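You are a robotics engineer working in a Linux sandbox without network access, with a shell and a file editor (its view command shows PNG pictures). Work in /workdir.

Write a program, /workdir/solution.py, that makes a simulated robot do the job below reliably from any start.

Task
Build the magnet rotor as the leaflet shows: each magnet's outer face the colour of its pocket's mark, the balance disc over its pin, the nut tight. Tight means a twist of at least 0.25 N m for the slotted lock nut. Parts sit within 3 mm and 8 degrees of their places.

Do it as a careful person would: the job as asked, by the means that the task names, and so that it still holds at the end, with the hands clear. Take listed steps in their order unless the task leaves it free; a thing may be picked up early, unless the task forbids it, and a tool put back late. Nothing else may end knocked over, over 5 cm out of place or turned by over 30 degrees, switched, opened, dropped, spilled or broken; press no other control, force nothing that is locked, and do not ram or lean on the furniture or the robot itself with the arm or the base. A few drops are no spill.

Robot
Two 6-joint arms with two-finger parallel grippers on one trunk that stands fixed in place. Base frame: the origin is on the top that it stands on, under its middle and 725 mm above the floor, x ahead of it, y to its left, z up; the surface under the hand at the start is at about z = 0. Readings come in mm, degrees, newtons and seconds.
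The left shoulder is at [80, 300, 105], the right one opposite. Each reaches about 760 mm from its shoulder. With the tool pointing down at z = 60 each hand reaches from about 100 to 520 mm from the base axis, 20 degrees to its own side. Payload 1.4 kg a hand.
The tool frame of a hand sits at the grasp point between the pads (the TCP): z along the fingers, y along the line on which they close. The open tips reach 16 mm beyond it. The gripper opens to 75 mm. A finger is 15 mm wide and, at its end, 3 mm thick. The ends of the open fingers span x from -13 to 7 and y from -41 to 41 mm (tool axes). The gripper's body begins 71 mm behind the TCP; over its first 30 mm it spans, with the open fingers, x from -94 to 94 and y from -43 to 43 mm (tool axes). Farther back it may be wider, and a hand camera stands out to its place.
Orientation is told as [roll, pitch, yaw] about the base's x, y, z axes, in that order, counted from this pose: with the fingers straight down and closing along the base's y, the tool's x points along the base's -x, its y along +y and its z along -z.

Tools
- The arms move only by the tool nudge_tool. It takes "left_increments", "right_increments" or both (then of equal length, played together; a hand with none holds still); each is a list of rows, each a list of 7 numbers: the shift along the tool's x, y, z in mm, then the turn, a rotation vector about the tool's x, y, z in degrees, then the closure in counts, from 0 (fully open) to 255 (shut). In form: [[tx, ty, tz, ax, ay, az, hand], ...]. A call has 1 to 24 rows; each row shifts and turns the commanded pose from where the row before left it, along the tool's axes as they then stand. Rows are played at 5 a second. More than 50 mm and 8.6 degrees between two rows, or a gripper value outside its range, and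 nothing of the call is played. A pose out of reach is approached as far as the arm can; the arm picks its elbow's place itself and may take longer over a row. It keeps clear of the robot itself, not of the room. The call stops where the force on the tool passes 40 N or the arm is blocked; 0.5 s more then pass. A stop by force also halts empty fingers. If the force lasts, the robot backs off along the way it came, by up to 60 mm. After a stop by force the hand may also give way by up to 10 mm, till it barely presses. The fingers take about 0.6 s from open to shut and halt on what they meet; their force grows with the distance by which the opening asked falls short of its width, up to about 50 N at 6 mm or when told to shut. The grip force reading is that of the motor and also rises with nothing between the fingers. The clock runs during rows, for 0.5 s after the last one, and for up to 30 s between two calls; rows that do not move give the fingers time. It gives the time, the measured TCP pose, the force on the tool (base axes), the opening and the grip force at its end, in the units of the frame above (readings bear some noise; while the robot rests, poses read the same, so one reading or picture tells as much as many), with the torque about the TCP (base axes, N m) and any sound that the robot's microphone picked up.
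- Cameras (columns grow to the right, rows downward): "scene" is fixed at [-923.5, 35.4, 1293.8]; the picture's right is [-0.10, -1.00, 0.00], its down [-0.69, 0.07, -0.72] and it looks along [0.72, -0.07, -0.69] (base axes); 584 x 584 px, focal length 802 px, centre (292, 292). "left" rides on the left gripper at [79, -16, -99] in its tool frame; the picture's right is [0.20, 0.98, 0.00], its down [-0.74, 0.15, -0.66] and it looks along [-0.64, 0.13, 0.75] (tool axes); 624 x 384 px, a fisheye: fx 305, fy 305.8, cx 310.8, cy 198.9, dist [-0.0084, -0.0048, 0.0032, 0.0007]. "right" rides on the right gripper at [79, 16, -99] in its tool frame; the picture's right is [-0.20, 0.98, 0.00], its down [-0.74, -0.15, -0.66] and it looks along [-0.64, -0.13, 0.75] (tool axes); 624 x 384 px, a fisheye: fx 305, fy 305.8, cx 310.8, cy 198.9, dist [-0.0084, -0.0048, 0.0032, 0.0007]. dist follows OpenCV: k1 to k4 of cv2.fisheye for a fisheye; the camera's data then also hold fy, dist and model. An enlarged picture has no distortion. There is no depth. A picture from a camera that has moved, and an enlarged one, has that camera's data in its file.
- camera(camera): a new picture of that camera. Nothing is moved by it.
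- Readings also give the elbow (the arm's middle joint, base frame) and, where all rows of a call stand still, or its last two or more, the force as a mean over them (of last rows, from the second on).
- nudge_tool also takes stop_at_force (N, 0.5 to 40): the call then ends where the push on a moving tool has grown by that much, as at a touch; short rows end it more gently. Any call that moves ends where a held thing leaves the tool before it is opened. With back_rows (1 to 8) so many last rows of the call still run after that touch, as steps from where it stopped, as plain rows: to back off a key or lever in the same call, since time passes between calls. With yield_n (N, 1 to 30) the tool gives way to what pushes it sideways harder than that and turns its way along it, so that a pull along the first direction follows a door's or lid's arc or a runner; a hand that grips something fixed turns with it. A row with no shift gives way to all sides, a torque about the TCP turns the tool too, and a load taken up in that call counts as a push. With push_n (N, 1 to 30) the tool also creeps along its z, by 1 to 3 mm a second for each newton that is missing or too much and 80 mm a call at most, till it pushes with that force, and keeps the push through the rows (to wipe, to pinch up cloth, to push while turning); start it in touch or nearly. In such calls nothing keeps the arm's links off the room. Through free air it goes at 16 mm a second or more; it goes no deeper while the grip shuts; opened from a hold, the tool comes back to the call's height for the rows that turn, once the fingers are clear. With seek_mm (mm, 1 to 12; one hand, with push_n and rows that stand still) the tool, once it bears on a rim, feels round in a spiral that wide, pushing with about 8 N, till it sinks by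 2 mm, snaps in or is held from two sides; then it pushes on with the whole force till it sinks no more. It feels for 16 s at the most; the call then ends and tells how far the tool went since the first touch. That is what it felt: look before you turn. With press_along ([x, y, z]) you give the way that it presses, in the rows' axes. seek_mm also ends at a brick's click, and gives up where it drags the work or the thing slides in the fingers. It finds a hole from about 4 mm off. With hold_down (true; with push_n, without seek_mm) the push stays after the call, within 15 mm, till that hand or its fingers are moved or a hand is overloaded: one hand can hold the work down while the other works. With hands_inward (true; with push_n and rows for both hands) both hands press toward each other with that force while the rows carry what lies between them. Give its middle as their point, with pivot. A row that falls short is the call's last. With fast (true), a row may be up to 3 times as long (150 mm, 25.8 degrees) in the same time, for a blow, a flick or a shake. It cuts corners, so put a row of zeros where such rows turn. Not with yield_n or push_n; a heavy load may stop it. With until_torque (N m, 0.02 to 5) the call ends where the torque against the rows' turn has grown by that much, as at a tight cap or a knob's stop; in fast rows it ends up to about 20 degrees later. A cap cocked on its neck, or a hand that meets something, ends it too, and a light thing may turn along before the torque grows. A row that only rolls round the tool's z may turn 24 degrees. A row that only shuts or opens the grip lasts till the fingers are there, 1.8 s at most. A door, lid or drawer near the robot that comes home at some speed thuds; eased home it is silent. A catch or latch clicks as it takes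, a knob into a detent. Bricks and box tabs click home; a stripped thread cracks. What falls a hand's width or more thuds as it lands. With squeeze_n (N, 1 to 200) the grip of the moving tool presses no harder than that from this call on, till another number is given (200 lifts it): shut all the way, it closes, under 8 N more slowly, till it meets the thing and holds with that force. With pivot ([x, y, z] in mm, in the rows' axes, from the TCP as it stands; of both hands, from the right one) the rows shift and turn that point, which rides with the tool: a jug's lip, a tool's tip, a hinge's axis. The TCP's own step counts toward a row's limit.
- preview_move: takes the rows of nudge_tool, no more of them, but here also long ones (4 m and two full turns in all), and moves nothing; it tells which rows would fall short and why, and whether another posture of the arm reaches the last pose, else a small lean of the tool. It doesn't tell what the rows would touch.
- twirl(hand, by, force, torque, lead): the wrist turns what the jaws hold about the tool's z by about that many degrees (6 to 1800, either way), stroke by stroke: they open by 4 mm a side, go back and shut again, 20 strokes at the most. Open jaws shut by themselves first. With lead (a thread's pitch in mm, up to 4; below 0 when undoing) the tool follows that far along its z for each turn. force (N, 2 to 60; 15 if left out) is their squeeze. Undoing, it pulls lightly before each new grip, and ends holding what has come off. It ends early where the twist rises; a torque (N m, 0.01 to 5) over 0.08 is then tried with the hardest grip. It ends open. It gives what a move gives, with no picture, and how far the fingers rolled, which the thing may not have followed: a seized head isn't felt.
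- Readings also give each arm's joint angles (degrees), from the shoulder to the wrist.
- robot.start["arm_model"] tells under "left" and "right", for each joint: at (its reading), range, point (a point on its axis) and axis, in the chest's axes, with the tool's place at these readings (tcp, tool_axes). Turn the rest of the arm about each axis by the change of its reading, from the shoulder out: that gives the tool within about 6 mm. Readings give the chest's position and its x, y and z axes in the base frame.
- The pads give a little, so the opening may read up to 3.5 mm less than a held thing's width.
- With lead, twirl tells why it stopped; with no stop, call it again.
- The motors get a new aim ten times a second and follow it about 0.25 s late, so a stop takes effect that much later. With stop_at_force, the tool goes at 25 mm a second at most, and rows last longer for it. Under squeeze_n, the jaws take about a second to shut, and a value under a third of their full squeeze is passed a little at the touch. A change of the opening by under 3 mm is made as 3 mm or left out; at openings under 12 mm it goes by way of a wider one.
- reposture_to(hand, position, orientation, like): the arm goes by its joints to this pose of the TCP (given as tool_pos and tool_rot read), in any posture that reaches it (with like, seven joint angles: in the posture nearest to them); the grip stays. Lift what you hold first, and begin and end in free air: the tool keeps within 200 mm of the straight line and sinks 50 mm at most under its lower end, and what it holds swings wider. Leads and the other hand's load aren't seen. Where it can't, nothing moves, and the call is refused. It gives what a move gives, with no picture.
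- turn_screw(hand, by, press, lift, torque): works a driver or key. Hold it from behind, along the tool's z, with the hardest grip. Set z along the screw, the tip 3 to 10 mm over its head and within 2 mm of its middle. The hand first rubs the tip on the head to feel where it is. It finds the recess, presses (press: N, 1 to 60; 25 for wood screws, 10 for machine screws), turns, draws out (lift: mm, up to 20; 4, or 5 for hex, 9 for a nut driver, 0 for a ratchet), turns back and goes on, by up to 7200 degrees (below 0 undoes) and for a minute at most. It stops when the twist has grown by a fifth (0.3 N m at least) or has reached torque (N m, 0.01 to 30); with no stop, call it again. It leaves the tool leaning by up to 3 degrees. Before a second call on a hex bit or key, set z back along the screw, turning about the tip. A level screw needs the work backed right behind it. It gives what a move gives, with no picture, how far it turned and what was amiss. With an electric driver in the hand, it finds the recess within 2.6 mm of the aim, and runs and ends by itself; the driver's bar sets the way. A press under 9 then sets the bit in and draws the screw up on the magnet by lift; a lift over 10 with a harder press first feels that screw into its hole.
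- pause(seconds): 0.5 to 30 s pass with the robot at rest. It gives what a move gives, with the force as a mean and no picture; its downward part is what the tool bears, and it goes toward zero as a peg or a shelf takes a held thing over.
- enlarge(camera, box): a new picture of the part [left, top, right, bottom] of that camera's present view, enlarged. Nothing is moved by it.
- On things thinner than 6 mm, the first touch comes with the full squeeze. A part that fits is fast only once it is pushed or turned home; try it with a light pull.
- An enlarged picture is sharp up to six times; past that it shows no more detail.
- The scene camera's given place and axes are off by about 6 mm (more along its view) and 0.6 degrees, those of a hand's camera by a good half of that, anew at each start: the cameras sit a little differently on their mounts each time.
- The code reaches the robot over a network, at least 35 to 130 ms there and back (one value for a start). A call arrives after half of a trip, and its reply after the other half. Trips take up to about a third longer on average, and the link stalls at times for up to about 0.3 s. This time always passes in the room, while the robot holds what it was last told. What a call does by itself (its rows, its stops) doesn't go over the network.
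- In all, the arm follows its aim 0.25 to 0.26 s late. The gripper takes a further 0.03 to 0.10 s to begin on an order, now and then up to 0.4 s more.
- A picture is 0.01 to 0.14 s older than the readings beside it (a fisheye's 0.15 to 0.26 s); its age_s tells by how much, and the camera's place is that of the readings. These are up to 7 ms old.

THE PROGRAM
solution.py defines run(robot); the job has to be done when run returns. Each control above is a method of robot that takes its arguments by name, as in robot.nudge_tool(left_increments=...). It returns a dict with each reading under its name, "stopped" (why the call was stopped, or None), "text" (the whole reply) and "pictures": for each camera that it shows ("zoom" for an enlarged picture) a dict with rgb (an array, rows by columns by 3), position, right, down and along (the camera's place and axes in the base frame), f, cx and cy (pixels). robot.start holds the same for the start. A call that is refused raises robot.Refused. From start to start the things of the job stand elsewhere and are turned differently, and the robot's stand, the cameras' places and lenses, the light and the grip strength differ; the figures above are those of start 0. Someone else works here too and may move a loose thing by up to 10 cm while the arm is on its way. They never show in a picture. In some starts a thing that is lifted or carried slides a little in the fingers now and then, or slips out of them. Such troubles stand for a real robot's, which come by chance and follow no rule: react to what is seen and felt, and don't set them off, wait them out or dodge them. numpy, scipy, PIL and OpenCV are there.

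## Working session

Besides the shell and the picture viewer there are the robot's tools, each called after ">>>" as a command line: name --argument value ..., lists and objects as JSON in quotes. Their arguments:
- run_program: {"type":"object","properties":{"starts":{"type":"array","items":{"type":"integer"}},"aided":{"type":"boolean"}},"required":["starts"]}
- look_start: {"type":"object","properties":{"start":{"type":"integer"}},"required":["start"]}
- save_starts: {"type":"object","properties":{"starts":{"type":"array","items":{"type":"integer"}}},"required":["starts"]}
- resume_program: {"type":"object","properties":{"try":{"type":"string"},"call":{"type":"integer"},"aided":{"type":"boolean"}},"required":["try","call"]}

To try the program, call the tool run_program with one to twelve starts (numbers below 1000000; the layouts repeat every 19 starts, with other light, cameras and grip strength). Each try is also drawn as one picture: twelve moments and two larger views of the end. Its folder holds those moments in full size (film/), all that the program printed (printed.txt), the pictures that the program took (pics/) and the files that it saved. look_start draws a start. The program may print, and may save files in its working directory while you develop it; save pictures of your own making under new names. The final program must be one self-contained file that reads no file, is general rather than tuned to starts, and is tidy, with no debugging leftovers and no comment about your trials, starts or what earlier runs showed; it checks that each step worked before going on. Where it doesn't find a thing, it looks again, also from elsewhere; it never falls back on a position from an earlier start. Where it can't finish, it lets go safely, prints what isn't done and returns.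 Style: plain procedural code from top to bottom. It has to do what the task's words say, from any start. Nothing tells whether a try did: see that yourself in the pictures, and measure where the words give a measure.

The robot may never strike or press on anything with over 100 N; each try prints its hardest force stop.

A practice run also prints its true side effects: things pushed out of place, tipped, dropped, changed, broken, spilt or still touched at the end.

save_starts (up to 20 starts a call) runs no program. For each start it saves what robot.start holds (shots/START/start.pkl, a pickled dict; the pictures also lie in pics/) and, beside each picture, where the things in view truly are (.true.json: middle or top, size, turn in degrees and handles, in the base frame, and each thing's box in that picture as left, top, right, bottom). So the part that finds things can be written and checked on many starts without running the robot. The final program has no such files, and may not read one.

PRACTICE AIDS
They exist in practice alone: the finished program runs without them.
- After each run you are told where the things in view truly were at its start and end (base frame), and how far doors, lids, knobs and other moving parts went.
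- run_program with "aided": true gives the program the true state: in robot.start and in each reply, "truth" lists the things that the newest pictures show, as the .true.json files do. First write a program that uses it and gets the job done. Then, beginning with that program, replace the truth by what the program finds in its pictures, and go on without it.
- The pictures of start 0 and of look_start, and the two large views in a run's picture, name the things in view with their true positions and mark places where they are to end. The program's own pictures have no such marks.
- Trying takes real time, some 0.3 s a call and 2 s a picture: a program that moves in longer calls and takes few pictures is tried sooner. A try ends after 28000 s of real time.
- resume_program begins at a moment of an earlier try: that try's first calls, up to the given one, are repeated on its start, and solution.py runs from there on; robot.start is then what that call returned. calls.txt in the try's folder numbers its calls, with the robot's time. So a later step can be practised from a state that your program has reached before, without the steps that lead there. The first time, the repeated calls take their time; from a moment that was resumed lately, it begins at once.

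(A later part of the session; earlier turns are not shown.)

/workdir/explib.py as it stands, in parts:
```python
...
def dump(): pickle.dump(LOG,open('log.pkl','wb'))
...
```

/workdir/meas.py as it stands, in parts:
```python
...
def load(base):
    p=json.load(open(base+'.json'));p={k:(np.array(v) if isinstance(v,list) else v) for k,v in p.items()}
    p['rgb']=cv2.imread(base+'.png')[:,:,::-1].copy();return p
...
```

```bash
cd /workdir && cat parts/p3_models.py parts/p4_vision.py
```

```text
# ---------------------------------------------------------------- the parts' shapes
# An edge model has a row for each sample: its point, the edge's direction, the way to its
# inner side, the normal of the face that shows it, and how the colour changes inwards.

RED, BLUE, DARK, BRIGHT, ANY = np.array([[0, 1, 0, 0], [0, 0, 1, 0], [-1, 0, 0, 0], [1, 0, 0, 0], [0, 0, 0, 0]], float)
UP = np.array([0.0, 0.0, 1.0])


def line(a, b, inward, facing, colour, spacing=2.5):
    a, b = np.array(a, float), np.array(b, float)
    count = int(norm(b - a) / spacing + 0.5)
    points = a + np.outer((np.arange(count) + 0.5) / max(count, 1), b - a)
    return np.hstack([points, np.tile(np.r_[(b - a) / norm(b - a), inward, facing, colour], (count, 1))])


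def panel(corners, colour):
    """The edges of a flat face whose corners run anticlockwise."""
    corners = np.array(corners, float)
    facing = np.cross(corners[1] - corners[0], corners[2] - corners[1])
    facing /= norm(facing)
    return np.vstack([line(a, b, np.cross(facing, b - a) / norm(b - a), facing, colour)
                      for a, b in zip(corners, np.roll(corners, -1, 0))])


def circle(radius, z, count, colour=ANY, foot=False):
    """A level circle: the rim of a top face, or the foot of a round wall."""
    out, up = ring(1, 0, count), np.tile(UP, (count, 1))
    sides = [up, out] if foot else [-out, up]
    return np.hstack([ring(radius, z, count), np.cross(up, out), *sides, np.tile(colour, (count, 1))])


def outline(eye, corners, colour=ANY, spacing=2.5):
    """The silhouette of a convex body as seen from the eye."""
    middle = corners.mean(0)
    axes = np.linalg.svd([middle - eye])[2]
    seen = (corners - eye) @ axes.T
    rim = corners[ConvexHull(seen[:, 1:] / seen[:, :1]).vertices]
    lines = []
    for a, b in zip(rim, np.roll(rim, -1, 0)):
        inward = np.cross(eye - a, b - a)
        inward *= np.sign(inward @ (middle - a)) / norm(inward)
        lines.append(line(a, b, inward, (eye - a) / norm(eye - a), colour, spacing))
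    return np.vstack(lines)


def placed(edges, T):
    directions = edges[:, 3:12].reshape(-1, 3, 3) @ T[:3, :3].T
    return np.hstack([carry(T, edges[:, :3]), directions.reshape(-1, 9), edges[:, 12:]])


def box(half, bevel=0.0, centre=(0, 0, 0)):
    signs = np.array(list(itertools.product((-1, 1), repeat=3)))
    return np.unique(np.vstack([signs * (half - bevel * (1 - axis)) for axis in np.eye(3)]), axis=0) + centre


def drum(radius, bottom, top, count=24):
    return np.vstack([ring(radius, bottom, count), ring(radius, top, count)])


def unhidden(edges, eye, bodies, margin):
    """The edges that none of these convex bodies, grown by the margin, hides from the eye."""
    for body in bodies:
        planes = ConvexHull(body).equations
        start = planes[:, :3] @ eye + planes[:, 3] - margin
        rate = (edges[:, :3] - eye) @ planes[:, :3].T + 1e-9
        enter = np.where(rate < 0, -start / rate, 0).max(1)
        leave = np.where(rate > 0, -start / rate, 1).min(1)
        edges = edges[enter >= np.minimum(leave, 1)]
    return edges


def finger_edges(width):
    lines = []
    for side in (-1, 1):
        for a, b, inward in (((6, 0, 15.7), (-3.5, 0, 15.7), (0, 0, -1)),
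                             ((-6.62, 0, 13), (-19.68, 0, -2), (1, 0, 0)),
                             ((6.7, 1.4, 16), (6.7, 3, 16), (0, 0, -1)),
                             ((7, 3.08, 13), (7, 6.81, -8), (0, -side, 0))):
            a, b = ((x, side * (width / 2 + out), z) for x, out, z in (a, b))
            lines.append(line(a, b, inward, (0.6, 0, -0.8), DARK, 0.7 if a[2] == 16 else 2.0))
    return np.vstack(lines)


def finger_bodies(width):
    levels = [[(7, 3, 16), (-5, 3, 16), (7, 7, -10), (-27, 6, -10)],
              [(7, 7, -10), (-27, 6, -10), (7, 34, -62), (-72, 30, -62)]]
    return [np.array([(x, side * (width / 2 + t), z) for x, out, z in level for t in (0, out)])
            for level in levels for side in (-1, 1)]


def core_edges(eye):
    parts = [circle(55, -0.6, 60), circle(8.1, SHAFT_TOP, 20)]
    for index in range(8):
        colour = BLUE if index % 2 else RED
        top = panel([(49.56, -8.18, 0), (54.11, -8.18, 0), (54.11, 8.18, 0), (49.56, 8.18, 0)], colour)
        side = panel([(55.3, -7.35, -17.1), (55.3, 7.35, -17.1), (55.3, 7.35, -1.3), (55.3, -7.35, -1.3)], colour)
        parts.append(placed(np.vstack([top, side]), flat((0, 0, 0), 45 * index)))
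    return unhidden(np.vstack(parts), eye, [drum(11, 0, SHAFT_TOP - 2, 10)], 0)


def magnet_edges(eye):
    """The silhouette, and the seam where the red half meets the blue one."""
    edges = outline(eye, box(MAGNET, 0.6), spacing=1.5)
    edges[:, 12:] = np.where(edges[:, :1] > 0, RED, BLUE)
    _, y, z = MAGNET
    seams = [line((0, s * y, 1 - z), (0, s * y, z - 1), (1, 0, 0), (0, s, 0), (RED - BLUE) / 2, 1.5) for s in (-1, 1)]
    seams += [line((0, 1 - y, s * z), (0, y - 1, s * z), (1, 0, 0), (0, 0, s), (RED - BLUE) / 2, 1.5) for s in (-1, 1)]
    return np.vstack([edges] + seams)


def holder_edges(eye, slots):
    """The white block and the magnets that stand in these slots."""
    magnets = [box(MAGNET - [0, 0, 8], 0.6, slot + [0, 0, 8]) for slot in slots]
    edges = np.vstack([outline(eye, HOLDER.hull, BRIGHT, 4)] + [outline(eye, magnet, ANY, 3) for magnet in magnets])
    return unhidden(edges[(edges[:, 2] < 20) | (edges[:, 2] > 21.5)], eye, magnets, -0.3)


def disc_edges(eye):
    edges = np.vstack([circle(50, PLATE_TOP - 0.2, 80), circle(50, 0.2, 80, foot=True), circle(20.7, HUB_TOP, 36),
                       circle(21, PLATE_TOP, 36, foot=True), circle(12.5, HUB_TOP, 30)])
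    return unhidden(edges, eye, [drum(21, PLATE_TOP, HUB_TOP, 16)], -0.5)


def nut_edges(eye):
    return np.vstack([outline(eye, drum(19, 0.2, NUT_HEIGHT - 0.2, 48), ANY, 2),
                      circle(18.8, NUT_HEIGHT, 40), circle(12.7, NUT_HEIGHT, 40)])


def kind_of(name, edges, hull, blocks, level, period, tilt_error):
    """Blocks are x, y, half sizes, corner radius and top; the period is that of its outline's turn."""
    middle = (hull.max(0) + hull.min(0)) / 2
    return Record(name=name, edges=edges, hull=hull, blocks=blocks, level=level, period=period,
                           tilt_error=tilt_error, middle=middle, radius=norm(hull - middle, axis=1).max())


SLOTS = np.array([[x, y, SLOT_HEIGHT] for x in (-24, 24) for y in (-32, 32)])
CORE = kind_of("rotor core", core_edges, np.vstack([drum(55, -18, 0), ring(10, SHAFT_TOP, 6)]),
               [(0, 0, 0, 0, 55, 0), (0, 0, 0, 0, 12, THREAD_TOP), (0, 0, 0, 0, 10, SHAFT_TOP), (0, 0, 0, 0, 92, -82)],
               CORE_TOP, 90, 0.2)
HOLDER = kind_of("magnet holder", holder_edges, box(np.array([55, 60, HOLDER_TOP / 2]), 0.6, (0, 0, HOLDER_TOP / 2)),
                 [(0, 0, 55, 60, 0, HOLDER_TOP)], 0.0, 180, 0.4)
BAR = kind_of("magnet", magnet_edges, box(MAGNET), [(0, 0, 4, 13, 0, 22.5)], None, 360, None)
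DISC = kind_of("balance disc", disc_edges, np.vstack([drum(50, 0, PLATE_TOP, 16), ring(21, HUB_TOP, 12)]),
               [(0, 0, 0, 0, 50, PLATE_TOP), (0, 0, 0, 0, 21, HUB_TOP)], 0.0, 0, 0.5)
NUT = kind_of("lock nut", nut_edges, drum(19, 0, NUT_HEIGHT, 12), [(0, 0, 0, 0, 19, NUT_HEIGHT)], 0.0, 0, 2.0)
LEAFLET = kind_of("leaflet", None, np.array([(x, y, z) for x in (-210, 210) for y, z in ((-96, 0), (57, 265), (96, 0))]),
                  [(0, 9.5 * step + 10, 215, 116 - 9.5 * step, 10, 33 * step + 38) for step in range(8)], 0.0, 360, 0.5)


# ---------------------------------------------------------------- seeing

def view_of(picture, pose, bodies=()):
    """A picture as brightness, redness, blueness and greenness, with its camera and what is in the way."""
    red, green, blue = np.moveaxis(cv2.GaussianBlur(picture["rgb"].astype(np.float32), (0, 0), 1.0), -1, 0)
    features = np.dstack([red + green + blue + 30, 4 * (red - green), 4 * (blue - red), 4 * (2 * green - red - blue)])
    return Record(rgb=picture["rgb"], features=features, pose=pose, bodies=list(bodies),
                           f=np.array([picture["f"], picture.get("fy", picture["f"])]),
                           centre=np.array([picture["cx"], picture["cy"]]) - 0.5, dist=picture.get("dist"))


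def pixels(lens, local):
    """Where points in the camera's axes lie in its picture."""
    if lens.dist is None:
        return lens.centre + lens.f * local[..., :2] / np.maximum(local[..., 2:], 1)
    off_axis = norm(local[..., :2], axis=-1, keepdims=True) + 1e-9
    angle = np.arctan2(off_axis, local[..., 2:])
    return lens.centre + lens.f * local[..., :2] / off_axis * angle * np.polyval([*lens.dist[::-1], 1], angle**2)


def project(view, points):
    return pixels(view, (points - view.pose[:3, 3]) @ view.pose[:3, :3])


def inside(view, uv):
    return ((uv > 3) & (uv < np.array(view.features.shape[1::-1]) - 4)).all(-1)


def sample(image, uv):
    grid = np.float32(uv).reshape(-1, uv.shape[-2], 2)
    values = cv2.remap(image, grid[..., 0], grid[..., 1], cv2.INTER_LINEAR, borderMode=cv2.BORDER_REPLICATE)
    return values.reshape(uv.shape[:-1] + image.shape[2:])


def scale_at(view, point):
    """Pixels to a millimetre."""
    return view.f[0] / max((point - view.pose[:3, 3]) @ view.pose[:3, 2], 30)


def hand_view(arm, picture, with_load=True):
    T = tool(arm)
    bodies = [carry(T, body) for body in finger_bodies(arm.width)]
    if arm.load is not None and with_load:
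        bodies.append(carry(T @ arm.hold, arm.load.kind.hull))
    return view_of(picture, T @ arm.mount, bodies)


def close_up(cell, arm, points, margin=0.0, with_load=True):
    """An enlarged picture of these points and what lies round them; None if they are out of sight."""
    points = np.vstack([points + margin * step for step in ring(1, 0, 8)])
    uv = pixels(arm.lens, carry(inv(tool(arm) @ arm.mount), points))
    if inside(arm.lens, uv).mean() < 0.3:
        return None
    size = np.array(arm.lens.features.shape[1::-1])
    low, high = (uv.min(0) - 4).clip(0, size - 24), (uv.max(0) + 4).clip(24, size)
    reply = cell.robot.enlarge(camera=arm.name, box=[int(value) for value in (*low, *high)])
    return hand_view(arm, reply["pictures"]["zoom"], with_load)


def visible_edges(view, model, T):
    eye = view.pose[:3, 3]
    edges = unhidden(placed(model(carry(inv(T), eye)), T), eye, view.bodies, 0.8)
    sight = eye - edges[:, :3]
    facing = (sight * edges[:, 9:12]).sum(1) > 0.2 * norm(sight, axis=1)
    return placed(edges[facing & inside(view, project(view, edges[:, :3]))], inv(T))


def edge_normals(view, edges):
    """Each edge's place in the picture, and the way across it to its inner side."""
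    uv = project(view, edges[:, :3])
    along, inward = (project(view, edges[:, :3] + 0.1 * edges[:, k:k + 3]) - uv for k in (3, 6))
    across = along[:, ::-1] * [-1, 1] / (norm(along, axis=1, keepdims=True) + 1e-9)
    return uv, across * np.sign((inward * across).sum(1, keepdims=True))


def contrast(change, colours, brightness):
    return np.where(colours.any(-1), (change * colours).sum(-1), norm(change, axis=-1)) / (4 * brightness)


def best_match(view, model, poses, shifts, spacing):
    """Of all these poses, each moved by each shift, the one whose edges show the most contrast."""
    reach = max(1.0, 0.6 * spacing * scale_at(view, poses[0][:3, 3]))
    features = cv2.GaussianBlur(view.features, (0, 0), 0.6 * reach)
    best, most = poses[0], -np.inf
    for T in poses:
        edges = placed(visible_edges(view, model, T), T)
        edges = edges[::1 + len(edges) // 120]
        if len(edges) < 15:
            continue
        across = reach * edge_normals(view, edges)[1]
        uv = project(view, edges[:, :3] + shifts[:, None])
        inner, outer = sample(features, uv + across), sample(features, uv - across)
        steps = contrast(inner - outer, edges[:, 12:], (inner + outer)[..., 0] / 2)
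        score = (steps.clip(-0.1, 0.1) * inside(view, uv)).mean(1)
        if score.max() > most:
            best, most = shifted(T, shifts[score.argmax()]), score.max()
    return best


def grid(spacing, *spans):
    axes = [spacing * np.arange(-int(span / spacing), int(span / spacing) + 1) for span in spans]
    return np.stack(np.meshgrid(*axes, indexing="ij"), -1).reshape(-1, len(spans))


def find_edges(view, edges, reach):
    """For each edge the nearest strong step within so many pixels: its place, normal and whether there is one."""
    uv, across = edge_normals(view, edges)
    reach = max(3, int(reach))
    offsets = np.arange(-reach - 1, reach + 2)
    profile = sample(view.features, uv[:, None] + across[:, None] * offsets[:, None])
    steps = contrast(profile[:, 2:] - profile[:, :-2], edges[:, None, 12:], profile[..., 0].mean(1, keepdims=True))
    rows = np.arange(len(edges))
    peak = (np.minimum(steps, 0.064 + 0.2 * steps) * (1 - 0.5 * (offsets[1:-1] / reach)**2)).argmax(1)
    for _ in range(2):
        peak = peak.clip(1, 2 * reach - 1)
        peak += np.argmax([steps[rows, peak + k] for k in (-1, 0, 1)], axis=0) - 1
    found = (peak > 0) & (peak < 2 * reach)
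    peak = peak.clip(1, 2 * reach - 1)
    before, top, after = (steps[rows, peak + k] for k in (-1, 0, 1))
    offset = peak - reach + np.clip(0.5 * (before - after) / np.minimum(before - 2 * top + after, -1e-9), -1, 1)
    return uv + across * offset[:, None], across, found & (top > 0.02)


def fit_edges(view, model, guess, spread, reaches=(3, 2, 1.2, 0.8)):
    """The pose that lays a model on the picture's edges, and the share of its edges that are borne out.

    The spread tells how far each of the six parts of a step may well lead from the guess.
    """
    T, scale, prior = guess, scale_at(view, guess[:3, 3]), np.array(spread, float)**-2
    nudges = [step_pose(0.01 * unit) for unit in np.eye(6)]
    for reach in reaches:
        edges = visible_edges(view, model, T)
        if len(edges) < 20:
            return guess, 0.0
        seen, across, found = find_edges(view, placed(edges, T), reach * scale)

        def misses(pose):
            return ((seen - project(view, carry(pose, edges[:, :3]))) * across).sum(1) / scale

        for width in (0.5 * reach, 0.5 * reach, 0.3 * reach, 0.3 * reach):
            miss = misses(T)
            slope = np.column_stack([(miss - misses(T @ nudge)) / 0.01 for nudge in nudges])
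            weighted = slope.T * found / (1 + (miss / width)**2)**2 / (2 * width)**2
            T = T @ step_pose(np.linalg.solve(weighted @ slope + np.diag(prior),
                                              weighted @ miss - prior * step_between(guess, T)))
    return T, np.mean(found & (abs(misses(T)) < max(0.5, 1 / scale)))


def colours_at(view, points):
    """1 where the picture is red, -1 where it is blue, else 0."""
    values = sample(view.features, project(view, points))
    red, blue = (values[..., channel] / (4 * values[..., 0]) for channel in (1, 2))
    return 1.0 * ((red > 0.09) & (red > -0.7 * blue)) - 1.0 * (blue > 0.09)


def painted(view, T, lowest=-22.0):
    """How well a magnet at T bears out the colours: 1 fully, -1 if they are swapped; None if it is hidden."""
    spots = [line((2 * x, -9, 22.5), (2 * x, 9, 22.5), UP, UP, ANY) for x in (-1, 1)]
    for x, y in itertools.product((-1, 1), repeat=2):
        spots.append(line((2 * x, 13 * y, lowest), (2 * x, 13 * y, 22), UP, (0, y, 0), ANY, 6))
        spots.append(line((4 * x, 6 * y, lowest), (4 * x, 6 * y, 22), UP, (x, 0, 0), ANY, 4))
    spots = visible_edges(view, lambda eye: np.vstack(spots), T)
    if len(spots) < 6:
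        return None
    return np.mean(colours_at(view, carry(T, spots[:, :3])) * np.sign(spots[:, 0]))


# ---------------------------------------------------------------- measuring

def calibrate_camera(cell, arm):
    """Find where the camera truly sits from the outline of the open fingers."""
    T = tool(arm)
    edges = finger_edges(arm.width)
    view = close_up(cell, arm, carry(T, edges[:, :3]), 8)
    view.bodies = []
    shifts = grid(1.0, 10, 10, 7) * [1, 1, 2] @ view.pose[:3, :3].T
    guess = best_match(view, lambda eye: edges, [T], shifts, 1.5)
    seen, quality = fit_edges(view, lambda eye: edges, guess, (9, 9, 9, 0.01, 0.01, 0.01), (2, 1.2, 0.8))
    if quality > 0.7:
        arm.mount = inv(seen) @ T @ arm.mount
    return quality > 0.7


def levelled(T, height):
    return flat([*T[:2, 3], height], heading(T[:3, 0]))


def calibrate_arm(cell, arm):
    """Fit the joints' errors to all that the arm has seen: things stand level, and the core stays put."""
    q = np.array([sighting.q for sighting in arm.sightings])
    seen = np.array([sighting.seen for sighting in arm.sightings])
    level = np.array([sighting.level for sighting in arm.sightings])
    tilt_error = np.array([sighting.kind.tilt_error for sighting in arm.sightings])
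    core = np.array([sighting.kind is CORE for sighting in arm.sightings])
    error = 0.3 + norm(seen[:, :3, 3], axis=1) / 250

    def misses(errors):
        T = true_pose(arm, q, errors) @ seen
        parts = [errors / np.r_[[2.0] * 6, [0.7] * 3], (T[:, 2, 3] - level) / error,
                 np.degrees(T[:, 0, 2]) / tilt_error, np.degrees(T[:, 1, 2]) / tilt_error]
        if core.any():
            middle = np.average(T[core], axis=0, weights=error[core]**-2)
            parts += [((T[core, :2, 3] - middle[:2, 3]) / error[core, None]).ravel(),
                      np.degrees(T[core, :3, 0] @ middle[:3, 1]) / 0.25]
        return np.concatenate(parts)

    arm.errors = least_squares(misses, arm.errors, loss="soft_l1", f_scale=2).x
    for thing in cell.things:
        if thing.sighting in arm.sightings:
            thing.pose = levelled(true_pose(arm, thing.sighting.q) @ thing.sighting.seen, thing.sighting.level)
    for thing in cell.things:
        if thing.holder is not None:
            thing.pose = thing.holder.pose @ thing.slot


def new_thing(kind, pose, holder=None, slot=None):
    return Record(kind=kind, pose=pose, holder=holder, slot=slot, sighting=None, fitted=False)


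def note(cell, arm, thing, T):
    """Take in that a level thing was seen at T. Returns its pose by the arm's improved calibration."""
    seen = inv(tool(arm)) @ T
    thing.sighting = Record(q=joints(arm, arm.reading), seen=seen, kind=thing.kind, level=thing.kind.level)
    arm.sightings.append(thing.sighting)
    calibrate_arm(cell, arm)
    return tool(arm) @ seen


def magnets_in(cell, holder):
    return [thing for thing in cell.things if thing.holder is holder]


def model_of(cell, thing):
    if thing.kind is not HOLDER:
        return thing.kind.edges
    return lambda eye: holder_edges(eye, [magnet.slot[:3, 3] for magnet in magnets_in(cell, thing)])


def locate(view, kind, model, guess, span, turns):
    """Fit a level thing within a span of the guess. Returns its pose and the quality of the fit."""
    spacing = max(2.0, span / 12)
    shifts = np.pad(grid(spacing, span, span), ((0, 0), (0, 1)))
    T = best_match(view, model, [guess @ flat((0, 0, 0), yaw) for yaw in turns], shifts, spacing)
    spread = (20, 20, 15, 3, 3, 10 if kind.period else 0.01)
    return fit_edges(view, model, T, spread, (2 * spacing, 3, 2, 1.2, 0.8))


def measure(cell, arm, thing, span=14.0):
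    """The pose of a level thing as seen from where the arm stands; None if it isn't there."""
    kind = thing.kind
    points = carry(thing.pose, kind.hull)
    if arm.load is not None:
        points = np.vstack([points, carry(tool(arm) @ arm.hold, arm.load.kind.hull)])
    view = close_up(cell, arm, points, span)
    if view is None:
        return None
    if arm.load is not None:
        measure_load(cell, arm, view)
    T, quality = locate(view, kind, model_of(cell, thing), thing.pose, span, (-6, -3, 0, 3, 6) if kind.period else [0])
    thing.view = view
    return note(cell, arm, thing, T) if quality > 0.55 else None


def viewpoints(cell, arm, thing):
    """Joint readings for looking at a thing, each as unlike those before it as can be."""
    middle = carry(thing.pose, thing.kind.middle)
    for distance in (115, 170, 240, 320):
        poses = np.array([frame(middle, leaning(yaw, lean)) @ frame((0, 0, -distance))
                          for yaw in range(0, 360, 20) for lean in (0, 12, 24, 36, 48)])
        q = joints_for(arm, poses[comfort(cell, arm, poses, OPEN) > 15])
        q = q[clearance(cell, arm, q + arm.errors[:6], OPEN) > 25] if len(q) else q
        if len(q) > 3:
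            break
    q = q[(abs(q[:, 4]) < 35) & (abs(q[:, 5]) < 95)]
    chosen = [q[norm(q[:, 4:] * [3, 1], axis=1).argmin()]] if len(q) else []
    while 0 < len(chosen) < min(6, len(q)):
        chosen.append(q[np.min([norm((q - old) * [1, 1, 1, 2, 2, 1], axis=1) for old in chosen], axis=0).argmax()])
    return chosen


def measure_load(cell, arm, view):
    """Refresh how the load sits in the fingers. Tells whether it was seen there.

    The pads leave it three ways to move: along the tool's x and z, and about its y.
    """
    T, hold = tool(arm), arm.gripped

    def model(eye):
        return placed(arm.load.kind.edges(carry(inv(hold), eye)), hold)

    bare = Record(**{**vars(view), "bodies": view.bodies[:4]})
    seen, quality = fit_edges(bare, model, T, (0.5, 0.1, 0.3, 0.1, 0.6, 0.1))
    if quality > 0.5:
        arm.hold = inv(T) @ seen @ hold
    return quality > 0.5
```

```bash
cd /workdir && cat parts/p6_handling.py build.py dev.py ebase.py e1.py off.py lst.py mont.py
```

```text
# ---------------------------------------------------------------- handling

def set_up(robot):
    cell = Record(robot=robot, arms=[], things=[])
    for name, side in (("left", 1), ("right", -1)):
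        cell.arms.append(Record(name=name, foot=np.array([60.0, 300.0 * side, 0.0]), errors=np.zeros(9),
                                         lag=np.zeros(6), opening=OPEN, load=None, hold=None, sightings=[]))
    listen(cell, robot.start)
    for arm in cell.arms:
        picture = robot.start["pictures"][arm.name]
        left, _, right = np.linalg.svd(np.column_stack([picture[axis] for axis in ("right", "down", "along")]))
        arm.mount = inv(arm.reading) @ frame(picture["position"], left @ right)
        arm.lens = view_of(picture, np.eye(4))
        arm.command = arm.reading
    return cell


def draw_in(cell, arm):
    """From the starting pose first back towards the arm's own foot, then up into the parked pose."""
    T = tool(arm)
    inward = (arm.foot - T[:3, 3]) * [1, 1, 0]
    glide(cell, arm, shifted(T, 80 * inward / norm(inward) + 25 * UP), 25)
    swing(cell, arm, [PARKED], rest=2)


def magnet_grasps():
    """Tool poses in a magnet's frame, with the width of each grip."""
    pairs = [(yaw, lean) for yaw in (0, 90, 180, 270) for lean in range(-20, 46, 5)]
    poses = [frame((0, 0, MAGNET[2] - 7), leaning(yaw, lean)) @ frame((1, 0, -8)) for yaw, lean in pairs]
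    return np.array(poses), np.array([8.0 if yaw % 180 else 26.0 for yaw, _ in pairs]), np.array(pairs)[:, 1]


def pocket_pose(core, index, depth):
    """A magnet so deep in a pocket, with the colour of the mark outwards; even pockets are red."""
    return core @ flat((0, 0, 0), 45 * index) @ flat((POCKET_RADIUS, 0, MAGNET[2] - depth), 180 * (index % 2))
import glob,sys
"""build.py final | dev | <experiment.py>"""
mode=sys.argv[1]
src=''.join(open(f).read() for f in sorted(glob.glob('parts/p*.py')))
if mode=='final':
    src=''.join(l for l in src.splitlines(True) if not l.lstrip().startswith('say('))
else:
    if mode!='dev': src+='\n\n'+open(mode).read()
    src+=open('dev.py').read()
compile(src,'solution.py','exec')
open(sys.argv[2] if len(sys.argv)>2 else 'solution.py','w').write(src);print(src.count('\n'),'lines')


# ================================================================ DEV
import pickle as _pk, time as _time
np.set_printoptions(precision=1, suppress=True, linewidth=200)
_D = Record(n=0, log=[], t=0, truth={}, lines=[], calls=0, fits=[], moves=[])
def say(*a):
    _D.lines.append(f'[{_D.calls} {_D.t:.0f}] ' + ' '.join(f'{x:.2f}' if isinstance(x, (float, np.floating)) else str(x) for x in a))
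class _Robot:
    def __init__(s, r): s.r = r; s.start = r.start; s.Refused = r.Refused; s._t(r.start)
    def _t(s, rep):
        if 'truth' in rep: _D.truth = rep['truth']
    def __getattr__(s, name):
        def call(**kw):
            rep = getattr(s.r, name)(**kw); _D.calls += 1; s._t(rep)
            _D.t = rep.get('time', _D.t)
            _D.log.append((_D.calls, name, kw, {k: v for k, v in rep.items() if k not in ('pictures', 'truth')}))
            known = ('time', 'left_', 'right_', 'chest', 'left joints', 'right joints')
            odd = [l for l in rep['text'].split('\n') if not l.startswith(known)]
            if name not in ('enlarge', 'camera') and (odd or rep['stopped']): say('!!', name, rep['stopped'], odd)
            return rep
        return call
_fit = fit_edges
def fit_edges(view, model, guess, spread, *a):
    T, q = _fit(view, model, guess, spread, *a)
    im = np.ascontiguousarray(view.rgb[:, :, ::-1]); E = placed(visible_edges(view, model, T), T)
    if len(E) > 2:
        sc = scale_at(view, T[:3, 3]); seen, across, found = find_edges(view, E, .8 * sc); uv = project(view, E[:, :3])
        for p, g in zip(uv, found & (norm(seen - uv, axis=1) < max(.5 * sc, 1))):
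            cv2.circle(im, (int(round(p[0])), int(round(p[1]))), 1, (0, 255, 0) if g else (255, 0, 255), -1)
    _D.n += 1
    cv2.putText(im, f'{_D.n} c{_D.calls} q{q:.2f}', (5, 22), 0, .7, (0, 255, 255), 2)
    cv2.imwrite(f'fit{_D.n:03d}.jpg', im)
    say('fit', _D.n, f'q {q:.2f}', 'n', len(E), step_between(guess, T))
    _D.fits.append(dict(n=_D.n, call=_D.calls, pose=view.pose, f=view.f, centre=view.centre, bodies=view.bodies, guess=guess, T=T, q=q))
    return T, q
_play = play
def play(cell, arm, path, rest=0, **o):
    q0, r0 = joints(arm, arm.command), joints(arm, arm.reading)
    ok = _play(cell, arm, path, rest, **o)
    _D.moves.append((_D.calls, arm.name, q0, r0, np.reshape(path, (-1, 6)), joints(arm, arm.command), joints(arm, arm.reading), rest, arm.load and arm.load.kind.name))
    return ok
_run = run
def run(robot):
    try: _run(_Robot(robot))
    finally:
        open('dev.txt', 'w').write('\n'.join(_D.lines) + '\n'); _pk.dump((_D.log, _D.fits, _D.moves), open('dev.pkl', 'wb'))
def from_truth(cell):
    T = list(cell.robot.start['truth'])
    T += [t for t in cell.robot.camera(camera='scene')['truth'] if not any(t['name'] == u['name'] and apart(t['centre'], u['centre']) < 20 for u in T)]
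    K = {'rotor core': CORE, 'magnet holder': HOLDER, 'balance disc': DISC, 'slotted lock nut': NUT, 'leaflet': LEAFLET}
    for t in T:
        if t['name'] in K:
            k = K[t['name']]; th = new_thing(k, flat([*t['centre'][:2], k.level], t['yaw'] + (90 if k in (CORE, DISC) else 0)))
            cell.things.append(th)
            if k is CORE: cell.core = th
    for t in T:
        if t['name'] == 'rotor magnet' and t['centre'][2] < 40:
            h = min((x for x in cell.things if x.kind is HOLDER), key=lambda x: apart(x.pose, t['centre']))
            p = carry(inv(h.pose), t['centre']); s = SLOTS[norm(SLOTS - p, axis=1).argmin()]
            slot = flat(s, 180 * (abs(wrap(t['yaw'] - heading(h.pose[:3, 0]))) > 90))
            cell.things.append(new_thing(BAR, h.pose @ slot, h, slot))

def begin(robot):
    cell = set_up(robot)
    for arm in cell.arms:
        draw_in(cell, arm); say('cam', calibrate_camera(cell, arm), arm.mount[:3, 3])
    from_truth(cell)
    arm = min(cell.arms, key=lambda a: apart(a.foot, cell.core.pose))
    for q in viewpoints(cell, arm, cell.core)[:4]:
        travel(cell, arm, q); play(cell, arm, [], 1)
        T = measure(cell, arm, cell.core, 25)
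        say('core', q, None if T is None else step_between(cell.core.pose, T), cell.core.pose[:3, 3], arm.errors)
    return cell, arm

def from_truth(cell):
    T = list(cell.robot.start['truth'])
    T += [t for t in cell.robot.camera(camera='scene')['truth'] if not any(t['name'] == u['name'] and apart(t['centre'], u['centre']) < 20 for u in T)]
    K = {'rotor core': CORE, 'magnet holder': HOLDER, 'balance disc': DISC, 'slotted lock nut': NUT, 'leaflet': LEAFLET}
    for t in T:
        if t['name'] in K:
            k = K[t['name']]; th = new_thing(k, flat([*t['centre'][:2], k.level], t['yaw'] + (90 if k in (CORE, DISC) else 0)))
            cell.things.append(th)
            if k is CORE: cell.core = th
    for t in T:
        if t['name'] == 'rotor magnet' and t['centre'][2] < 40:
            h = min((x for x in cell.things if x.kind is HOLDER), key=lambda x: apart(x.pose, t['centre']))
            p = carry(inv(h.pose), t['centre']); s = SLOTS[norm(SLOTS - p, axis=1).argmin()]
            slot = flat(s, 180 * (abs(wrap(t['yaw'] - heading(h.pose[:3, 0]))) > 90))
            cell.things.append(new_thing(BAR, h.pose @ slot, h, slot))

def begin(robot):
    cell = set_up(robot)
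    for arm in cell.arms:
        draw_in(cell, arm); say('cam', calibrate_camera(cell, arm), arm.mount[:3, 3])
    from_truth(cell)
    arm = min(cell.arms, key=lambda a: apart(a.foot, cell.core.pose))
    for q in viewpoints(cell, arm, cell.core)[:4]:
        travel(cell, arm, q); play(cell, arm, [], 1)
        T = measure(cell, arm, cell.core, 25)
        say('core', q, None if T is None else step_between(cell.core.pose, T), cell.core.pose[:3, 3], arm.errors)
    return cell, arm

def run(robot):
    cell, arm = begin(robot)
    G, W, L = magnet_grasps()
    for index in (0, 2, 4, 6, 1, 3, 5, 7):
        best = (-9,)
        want = 8.0 if index in (0, 4, 1, 5) else 26.0
        for m in [t for t in cell.things if t.kind is BAR]:
            for w in (8.0, 26.0):
                i = np.flatnonzero(W == w)
                s = np.minimum(comfort(cell, arm, m.pose @ G[i], w + 14, 45, m), comfort(cell, arm, pocket_pose(cell.core.pose, index, 18) @ G[i], w + 8, 32))
                s = np.minimum(s, 15) - .2 * abs(L[i]) + 2 * (w == want)
                if s.max() > best[0]: best = (s.max(), m, i[s.argmax()])
        s, m, g = best
        say('=== pocket', index, 'score', s, 'w', W[g], 'lean', L[g], m.pose[:3, 3])
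        arm.opening = W[g] + 14
        travel(cell, arm, joints_for(arm, raised(m.pose @ G[g], 45))); play(cell, arm, [], 1)
        H = measure(cell, arm, m.holder)
        if H is None: say('no holder'); break
        M = H @ m.slot
        say('holder', H[:3, 3], step_between(m.holder.pose, H), 'painted', painted(m.holder.view, M, -6))
        goal = M @ G[g]
        glide(cell, arm, raised(goal, 22)); glide(cell, arm, goal, rest=1); say('arrive', step_between(goal, tool(arm)))
        say('settle', settle(cell, arm, goal, 1.2), step_between(goal, tool(arm)), arm.lag)
        set_opening(cell, arm, 0); say('closed', arm.width, step_between(goal, tool(arm)))
        arm.load, arm.hold = m, inv(G[g]); m.holder = None
        arm.lag *= 0; glide(cell, arm, raised(goal, 45), 8, rest=2); say('lifted', arm.width, step_between(raised(goal, 45), tool(arm)))
        v = close_up(cell, arm, carry(tool(arm) @ arm.hold, BAR.hull), 6)
        say('load', measure_load(cell, arm, v), step_between(inv(G[g]), arm.hold))
        travel(cell, arm, joints_for(arm, pocket_pose(cell.core.pose, index, -14) @ inv(arm.hold))); play(cell, arm, [], 1)
        C = measure(cell, arm, cell.core)
        if C is None: say('no core'); C = cell.core.pose
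        say('core', step_between(cell.core.pose, C), arm.errors)
        say('load', step_between(inv(G[g]), arm.hold))
        tip = carry(arm.hold, (0, 0, -22.5))
        def err(d): return step_between(pocket_pose(C, index, d) @ frame((0, 0, -22.5)), tool(arm) @ arm.hold @ frame((0, 0, -22.5)))
        goal = pocket_pose(C, index, -4) @ inv(arm.hold)
        glide(cell, arm, goal, rest=1); say('arrive', err(-4))
        say('settle', settle(cell, arm, goal, .8, tip), err(-4), arm.lag)
        C = measure(cell, arm, cell.core); say('load', step_between(inv(G[g]), arm.hold)); say('again', err(-4), [(carry(inv(pocket_pose(flat([332,-163,99],45),index,-4)),t['centre']), t['yaw'], t['tilt']) for t in _D.truth if t['name'] == 'rotor magnet' and t['centre'][2] > 100])
        dip = np.zeros(6); dip[1] = np.degrees(13 / (apart(arm.foot, goal) - 20))
        play(cell, arm, [joints(arm, arm.command) + dip * k / 4 for k in (1, 2, 3, 4)], 1); say('dip', err(0), _D.log[-1][3][arm.name + '_force'])
        glide(cell, arm, pocket_pose(C, index, 18) @ inv(arm.hold), 4, rest=1); say('in', err(0), _D.log[-1][3][arm.name + '_force'])
        set_opening(cell, arm, W[g] + 8); arm.load = None; cell.things.remove(m)
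        glide(cell, arm, raised(tool(arm), 30), rest=2)
        C = measure(cell, arm, cell.core)
        say('truth', [(t['centre'], t['yaw'], t['tilt']) for t in _D.truth if t['name'] == 'rotor magnet' and t['centre'][2] > 40][-3:])
    park(cell, arm)
"""offline helpers: load the program as a module, reload views of a run"""
import subprocess,pickle,glob,json,cv2,numpy as np,importlib,sys,os
src=''.join(open(f).read() for f in sorted(glob.glob('/workdir/parts/p*.py')))
exec(compile(src,'prog','exec'))
def say(*a): print(*[f'{x:.2f}' if isinstance(x,(float,np.floating)) else x for x in a])
np.set_printoptions(precision=2,suppress=True,linewidth=200)
from mont import mont
def load_fits(run):
    log,fits,moves=pickle.load(open(run+'/dev.pkl','rb'))[:3]
    calls=[c for c,n,k,r in log if n in('enlarge','camera')]
    files=sorted((f for f in glob.glob(run+'/pics/*.png') if not os.path.basename(f).startswith('000')),key=lambda f:int(os.path.basename(f).split('_')[0]))
    return log,fits,dict(zip(calls,files))
def fit_view(f,files):
    c=max(k for k in files if k<=f['call']);p=json.load(open(files[c][:-4]+'.json'));p['rgb']=cv2.imread(files[c])[:,:,::-1].copy()
    return view_of(p,f['pose'],f['bodies'])
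def overlay(view,model,T,s=1,crop=False):
    im=cv2.resize(np.ascontiguousarray(view.rgb[:,:,::-1]),None,fx=s,fy=s,interpolation=cv2.INTER_CUBIC);E=placed(visible_edges(view,model,T),T)
    if len(E)<3: return im
    sc=scale_at(view,T[:3,3]);seen,across,found=find_edges(view,E,.8*sc);uv=project(view,E[:,:3])
    for p,g in zip(uv,found&(norm(seen-uv,axis=1)<max(.5*sc,1))):
        cv2.circle(im,tuple(int(round(x)) for x in (p+.5)*s-.5),1,(0,255,0) if g else (255,0,255),-1)
    if crop:
        m=(uv.max(0)+uv.min(0))/2*s;h=int((uv.max(0)-uv.min(0)).max()*s*.6)
        im=cv2.getRectSubPix(im,(2*h,2*h),tuple(m));im=cv2.resize(im,(500,500))
    return im
import json,pickle,sys
for i in map(int,sys.argv[1:]):
    T={}
    for c in ['scene','left','right']:
        for t in json.load(open(f'shots/{i}/pics/000_{c}.true.json'))['things']:
            T[(t['name'],tuple(t['centre']))]=t
    s=pickle.load(open(f'shots/{i}/start.pkl','rb'))
    print(i,i%19,'nmag',sum(k[0]=='rotor magnet' for k in T),' | '.join(f"{k[0].split()[-1]} {int(k[1][0])},{int(k[1][1])} y{int(t['yaw'])}" for k,t in sorted(T.items()) if k[0] not in('rotor magnet',) and 'seal' not in k[0]),s['pictures']['scene']['position'],s['pictures']['scene']['f'], [int(t['yaw']) for k,t in sorted(T.items()) if k[0]=='rotor magnet'])
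import sys,cv2,numpy as np
def mont(ims,cols,out=None,scale=1):
    h=max(i.shape[0] for i in ims);w=max(i.shape[1] for i in ims)
    rows=(len(ims)+cols-1)//cols
    M=np.zeros((rows*h,cols*w,3),np.uint8)
    for k,i in enumerate(ims):
        M[k//cols*h:k//cols*h+i.shape[0],k%cols*w:k%cols*w+i.shape[1]]=i
    if scale!=1: M=cv2.resize(M,None,fx=scale,fy=scale,interpolation=cv2.INTER_AREA if scale<1 else cv2.INTER_CUBIC)
    if out: cv2.imwrite(out,M)
    return M
if __name__=='__main__':
    mont([cv2.imread(f) for f in sys.argv[4:]],int(sys.argv[2]),sys.argv[1],float(sys.argv[3]))
```

View /workdir/start0/pics/000_scene.png

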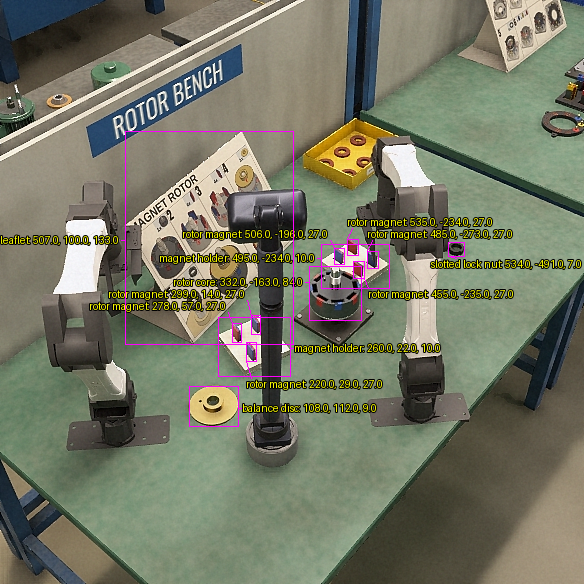

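```bash
cd /workdir && cat > lst2.py <<'E'
import pickle,glob,numpy as np
out={}
for r in sorted(glob.glob('runs/00[89]_start*')+glob.glob('runs/010_start*')):
    s=int(r.split('start')[1])
    try: log=pickle.load(open(r+'/log.pkl','rb'))
    except Exception as e: continue
    T={}
    for tag,rep,last in log:
        for t in rep.get('truth',[]): T.setdefault((t['name'],round(t['centre'][0]/30),round(t['centre'][1]/30)),t)
    out[s%19]=(r,list(T.values()))
pickle.dump(out,open('tmp/layouts.pkl','wb'))
for k in sorted(out):
    r,T=out[k]
    print(k,r[5:],'nmag',sum(t['name']=='rotor magnet' for t in T),' | '.join(f"{t['name'].split()[-1]} {int(t['centre'][0])},{int(t['centre'][1])} y{int(t['yaw'])}" for t in sorted(T,key=lambda t:t['name']) if t['name']!='rotor magnet' and 'seal' not in t['name']))
print(out[0][1][:30])
E
python lst2.py | cut -c1-2500; cat e2.py | sed -n 28,78p
```

```text
0 009_start95 nmag 8 disc 108,112 y-24 | leaflet 507,100 y-37 | holder 495,-234 y-52 | holder 260,22 y-63 | core 332,-163 y-45 | nut 534,-491 y102
1 009_start96 nmag 8 disc 171,77 y135 | leaflet 517,0 y-51 | holder 495,-276 y-40 | holder 196,-84 y-56 | core 332,-163 y-45 | nut 533,-448 y9
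2 009_start97 nmag 8 disc 106,86 y-40 | leaflet 540,114 y-51 | holder 453,-256 y-58 | holder 256,7 y-36 | core 332,-163 y-45 | nut 648,-248 y61
3 008_start98 nmag 8 disc 694,-142 y165 | leaflet 436,-365 y-174 | holder 148,-1 y176 | holder 513,108 y-158 | core 350,-20 y180 | nut 155,-166 y-18
4 009_start99 nmag 8 disc 131,135 y-23 | leaflet 531,83 y-56 | holder 541,-255 y-9 | holder 256,-30 y-49 | core 368,-198 y-45 | nut 471,-457 y-1
5 009_start100 nmag 8 disc 148,63 y82 | leaflet 539,49 y-44 | holder 233,-123 y-12 | holder 573,-307 y-65 | core 403,-233 y-45 | nut 504,-403 y71
6 009_start101 nmag 8 disc 150,173 y43 | leaflet 444,-16 y-36 | holder 431,-313 y-64 | holder 156,-43 y-74 | core 297,-198 y-45 | nut 490,-414 y98
7 009_start102 nmag 8 disc 258,204 y-57 | leaflet 547,-126 y-97 | holder 233,-358 y-104 | holder 268,-39 y-107 | core 270,-200 y-90 | nut 137,-252 y103
8 008_start103 nmag 8 disc 185,200 y144 | leaflet 531,121 y-41 | holder 374,-330 y-55 | holder 250,21 y-49 | core 332,-163 y-45 | nut 588,-296 y-164
9 009_start104 nmag 8 disc 153,69 y61 | leaflet 607,70 y-46 | holder 537,-178 y-68 | holder 234,-60 y-39 | core 332,-163 y-45 | nut 519,-348 y119
10 009_start105 nmag 8 disc 44,138 y-29 | leaflet 519,61 y-49 | holder 520,-231 y-71 | holder 294,1 y-41 | core 332,-163 y-45 | nut 250,-291 y-13
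11 010_start106 nmag 8 disc 155,195 y161 | leaflet 487,84 y-29 | holder 419,-350 y-78 | holder 234,25 y-20 | core 332,-163 y-45 | nut 442,-123 y-108
12 010_start107 nmag 8 disc 189,-7 y-151 | leaflet 513,54 y-54 | holder 483,-399 y-50 | holder 324,-112 y-41 | core 403,-233 y-45 | nut 662,-212 y-69
13 010_start108 nmag 8 disc 538,450 y-35 | holder 376,343 y-103 | holder 125,92 y-114 | tray 198,-453 y-135 | core 332,163 y-135 | nut 379,16 y-58
14 010_start109 nmag 8 disc 543,480 y62 | leaflet 586,12 y-116 | holder 358,369 y-133 | holder 229,-2 y-141 | tray 198,-453 y-135 | core 332,163 y-135 | nut 79,-121 y120
15 010_start110 nmag 8 disc 194,165 y-107 | leaflet 539,87 y-43 | holder 378,-305 y-17 | holder 133,-71 y-31 | core 297,-127 y-45 | nut 523,-240 y-39
16 010_start111 nmag 8 disc 191,121 y-142 | leaflet 597,-7 y-62 | holder 532,-346 y-21 | holder 300,-97 y-19 | core 403,-233 y-45 | nut 266,-394 y150
17 010_start112 nmag 8 disc 578,456 y79 | leaflet 561,-25 y-124 | holder 495,271 y-108 | holder 250,2 y-144 | tray 198,-453 y-135 | core 332,163 y-135 | nut 103,-1 y-164
18 010_start113 nmag 8 disc 677,10 y92 | leaflet 470,-320 y-161 | holder 504,84 y-156 | holder 184,45 y-171 | core 350,-20 y180 | nut 84,-81 y-85
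[{'name': 'rotor magnet', 'centre': [220.0, 29.0, 27.0], 'size': [8.0, 26.0, 45.0], 'yaw': -63.0, 'tilt': 0, 'foot_top_z': [5.0, 50.0]}, {'name': 'rotor magnet', 'centre': [278.0, 57.0, 27.0], 'size': [8.0, 26.0, 45.0], 'yaw': 117.0, 'tilt': 0, 'foot_top_z': [5.0, 50.0]}, {'name': 'rotor magnet', 'centre': [242.0, -14.0, 27.0], 'size': [8.0, 26.0, 45.0], 'yaw': -63.0, 'tilt': 0, 'foot_top_z': [5.0, 50.0]}, {'name': 'rotor magnet', 'centre': [299.0, 14.0, 27.0], 'size': [8.0, 26.0, 45.0], 'yaw': -63.0, 'tilt': 0, 'foot_top_z': [5.0, 50.0]}, {'name': 'rotor magnet', 'centre': [455.0, -235.0, 27.0], 'size': [8.0, 26.0, 45.0], 'yaw': 128.0, 'tilt': 0, 'foot_top_z': [5.0, 50.0]}, {'name': 'rotor magnet', 'centre': [506.0, -196.0, 27.0], 'size': [8.0, 26.0, 45.0], 'yaw': -52.0, 'tilt': 0, 'foot_top_z': [5.0, 50.0]}, {'name': 'rotor magnet', 'centre': [485.0, -273.0, 27.0], 'size': [8.0, 26.0, 45.0], 'yaw': -52.0, 'tilt': 0, 'foot_top_z': [5.0, 50.0]}, {'name': 'rotor magnet', 'centre': [535.0, -234.0, 27.0], 'size': [8.0, 26.0, 45.0], 'yaw': 128.0, 'tilt': 0, 'foot_top_z': [5.0, 50.0]}, {'name': 'balance disc', 'centre': [108.0, 112.0, 9.0], 'size': [100.0, 100.0, 18.0], 'yaw': -24.0, 'tilt': 0, 'foot_top_z': [0.0, 18.0]}, {'name': 'slotted lock nut', 'centre': [534.0, -491.0, 7.0], 'size': [38.0, 38.0, 13.0], 'yaw': 102.0, 'tilt': 0, 'foot_top_z': [0.0, 13.0]}, {'name': 'rotor core', 'centre': [332.0, -163.0, 84.0], 'size': [110.0, 110.0, 135.0], 'yaw': -45.0, 'tilt': 0, 'foot_top_z': [16.0, 151.0]}, {'name': 'magnet holder', 'centre': [495.0, -234.0, 10.0], 'size': [110.0, 120.0, 19.0], 'yaw': -52.0, 'tilt': 0, 'foot_top_z': [0.0, 19.0]}, {'name': 'magnet holder', 'centre': [260.0, 22.0, 10.0], 'size': [110.0, 120.0, 19.0], 'yaw': -63.0, 'tilt': 0, 'foot_top_z': [0.0, 19.0]},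 {'name': 'leaflet', 'centre': [507.0, 100.0, 133.0], 'size': [420.0, 193.0, 265.0], 'yaw': -37.0, 'tilt': 0, 'foot_top_z': [0.0, 265.0]}]

def run(robot):
    cell, arm = begin(robot)
    G, W, L = magnet_grasps()
    for index in (4, 2):
        best = (-9,)
        want = 8.0 if index in (0, 4, 1, 5) else 26.0
        for m in [t for t in cell.things if t.kind is BAR]:
            for w in (8.0, 26.0):
                i = np.flatnonzero(W == w)
                s = np.minimum(comfort(cell, arm, m.pose @ G[i], w + 14, 45, m), comfort(cell, arm, pocket_pose(cell.core.pose, index, 18) @ G[i], w + 8, 32))
                s = np.minimum(s, 15) - .2 * abs(L[i]) + 2 * (w == want)
                if s.max() > best[0]: best = (s.max(), m, i[s.argmax()])
        s, m, g = best
        say('=== pocket', index, 'score', s, 'w', W[g], 'lean', L[g], m.pose[:3, 3])
        arm.opening = W[g] + 14
        travel(cell, arm, joints_for(arm, raised(m.pose @ G[g], 45))); play(cell, arm, [], 1)
        H = measure(cell, arm, m.holder)
        if H is None: say('no holder'); break
        M = H @ m.slot
        say('holder', H[:3, 3], step_between(m.holder.pose, H), 'painted', painted(m.holder.view, M, -6))
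        goal = M @ G[g]
        glide(cell, arm, raised(goal, 22)); glide(cell, arm, goal, rest=1); say('arrive', step_between(goal, tool(arm)))
        say('settle', settle(cell, arm, goal, 1.2), step_between(goal, tool(arm)), arm.lag)
        set_opening(cell, arm, 0); say('closed', arm.width, step_between(goal, tool(arm)))
        arm.load, arm.hold, arm.gripped = m, inv(G[g]), inv(tool(arm)) @ M; o = step_between(inv(G[g]), arm.gripped); arm.gripped = arm.hold = inv(G[g]) @ frame([0, 0, o[2]]); m.holder = None
        glide(cell, arm, raised(goal, 45), 8, rest=2); say('lifted', arm.width, step_between(raised(goal, 45), tool(arm)))
        v = close_up(cell, arm, carry(tool(arm) @ arm.hold, BAR.hull), 6)
        say('load', measure_load(cell, arm, v), step_between(inv(G[g]), arm.hold))

        travel(cell, arm, joints_for(arm, pocket_pose(cell.core.pose, index, -14) @ inv(arm.hold))); play(cell, arm, [], 1)
        def err(d): return step_between(pocket_pose(C, index, d) @ frame((0, 0, -22.5)), tool(arm) @ arm.hold @ frame((0, 0, -22.5)))
        def tr(): return [(carry(inv(pocket_pose(flat([332.2,-162.5,99],45),index,0)),t['centre']), t['yaw'], t['tilt']) for t in _D.truth if t['name'] == 'rotor magnet' and t['centre'][2] > 90]
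        C = measure(cell, arm, cell.core)
        for off in ((0, 0), (2.8, 0), (0, 2.8), (-2.5, -2.5), (0, -4)):
            tip = carry(arm.hold, (0, 0, -22.5))
            goal = pocket_pose(C, index, -4) @ frame([*off, 0]) @ inv(arm.hold)
            say('--- off', off)
            glide(cell, arm, goal, rest=1); say('arrive', err(0))
            say('settle', settle(cell, arm, goal, .8, tip), err(0))
            C = measure(cell, arm, cell.core); say('seen', err(0), tr(), step_between(arm.gripped, arm.hold))
            down = -tool(arm)[2, :3]
            play(cell, arm, [], 3, push_n=8, seek_mm=5, press_along=down.tolist()); say('seek', err(0), _D.log[-1][3][arm.name + '_force'])
            arm.command = arm.reading
            C = measure(cell, arm, cell.core); say('seen', err(0), tr(), step_between(arm.gripped, arm.hold), [t['yaw'] for t in _D.truth if t['name'] == 'rotor core'])
            glide(cell, arm, raised(tool(arm), 8 - err(0)[2]), 5, rest=1); say('up', err(0))
        glide(cell, arm, pocket_pose(C, index, -4) @ inv(arm.hold), rest=1)
        play(cell, arm, [], 3, push_n=8, seek_mm=5, press_along=down.tolist()); arm.command = arm.reading
        set_opening(cell, arm, W[g] + 8); arm.load = None; cell.things.remove(m)
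        glide(cell, arm, raised(tool(arm), 40), rest=2)
    park(cell, arm)
```

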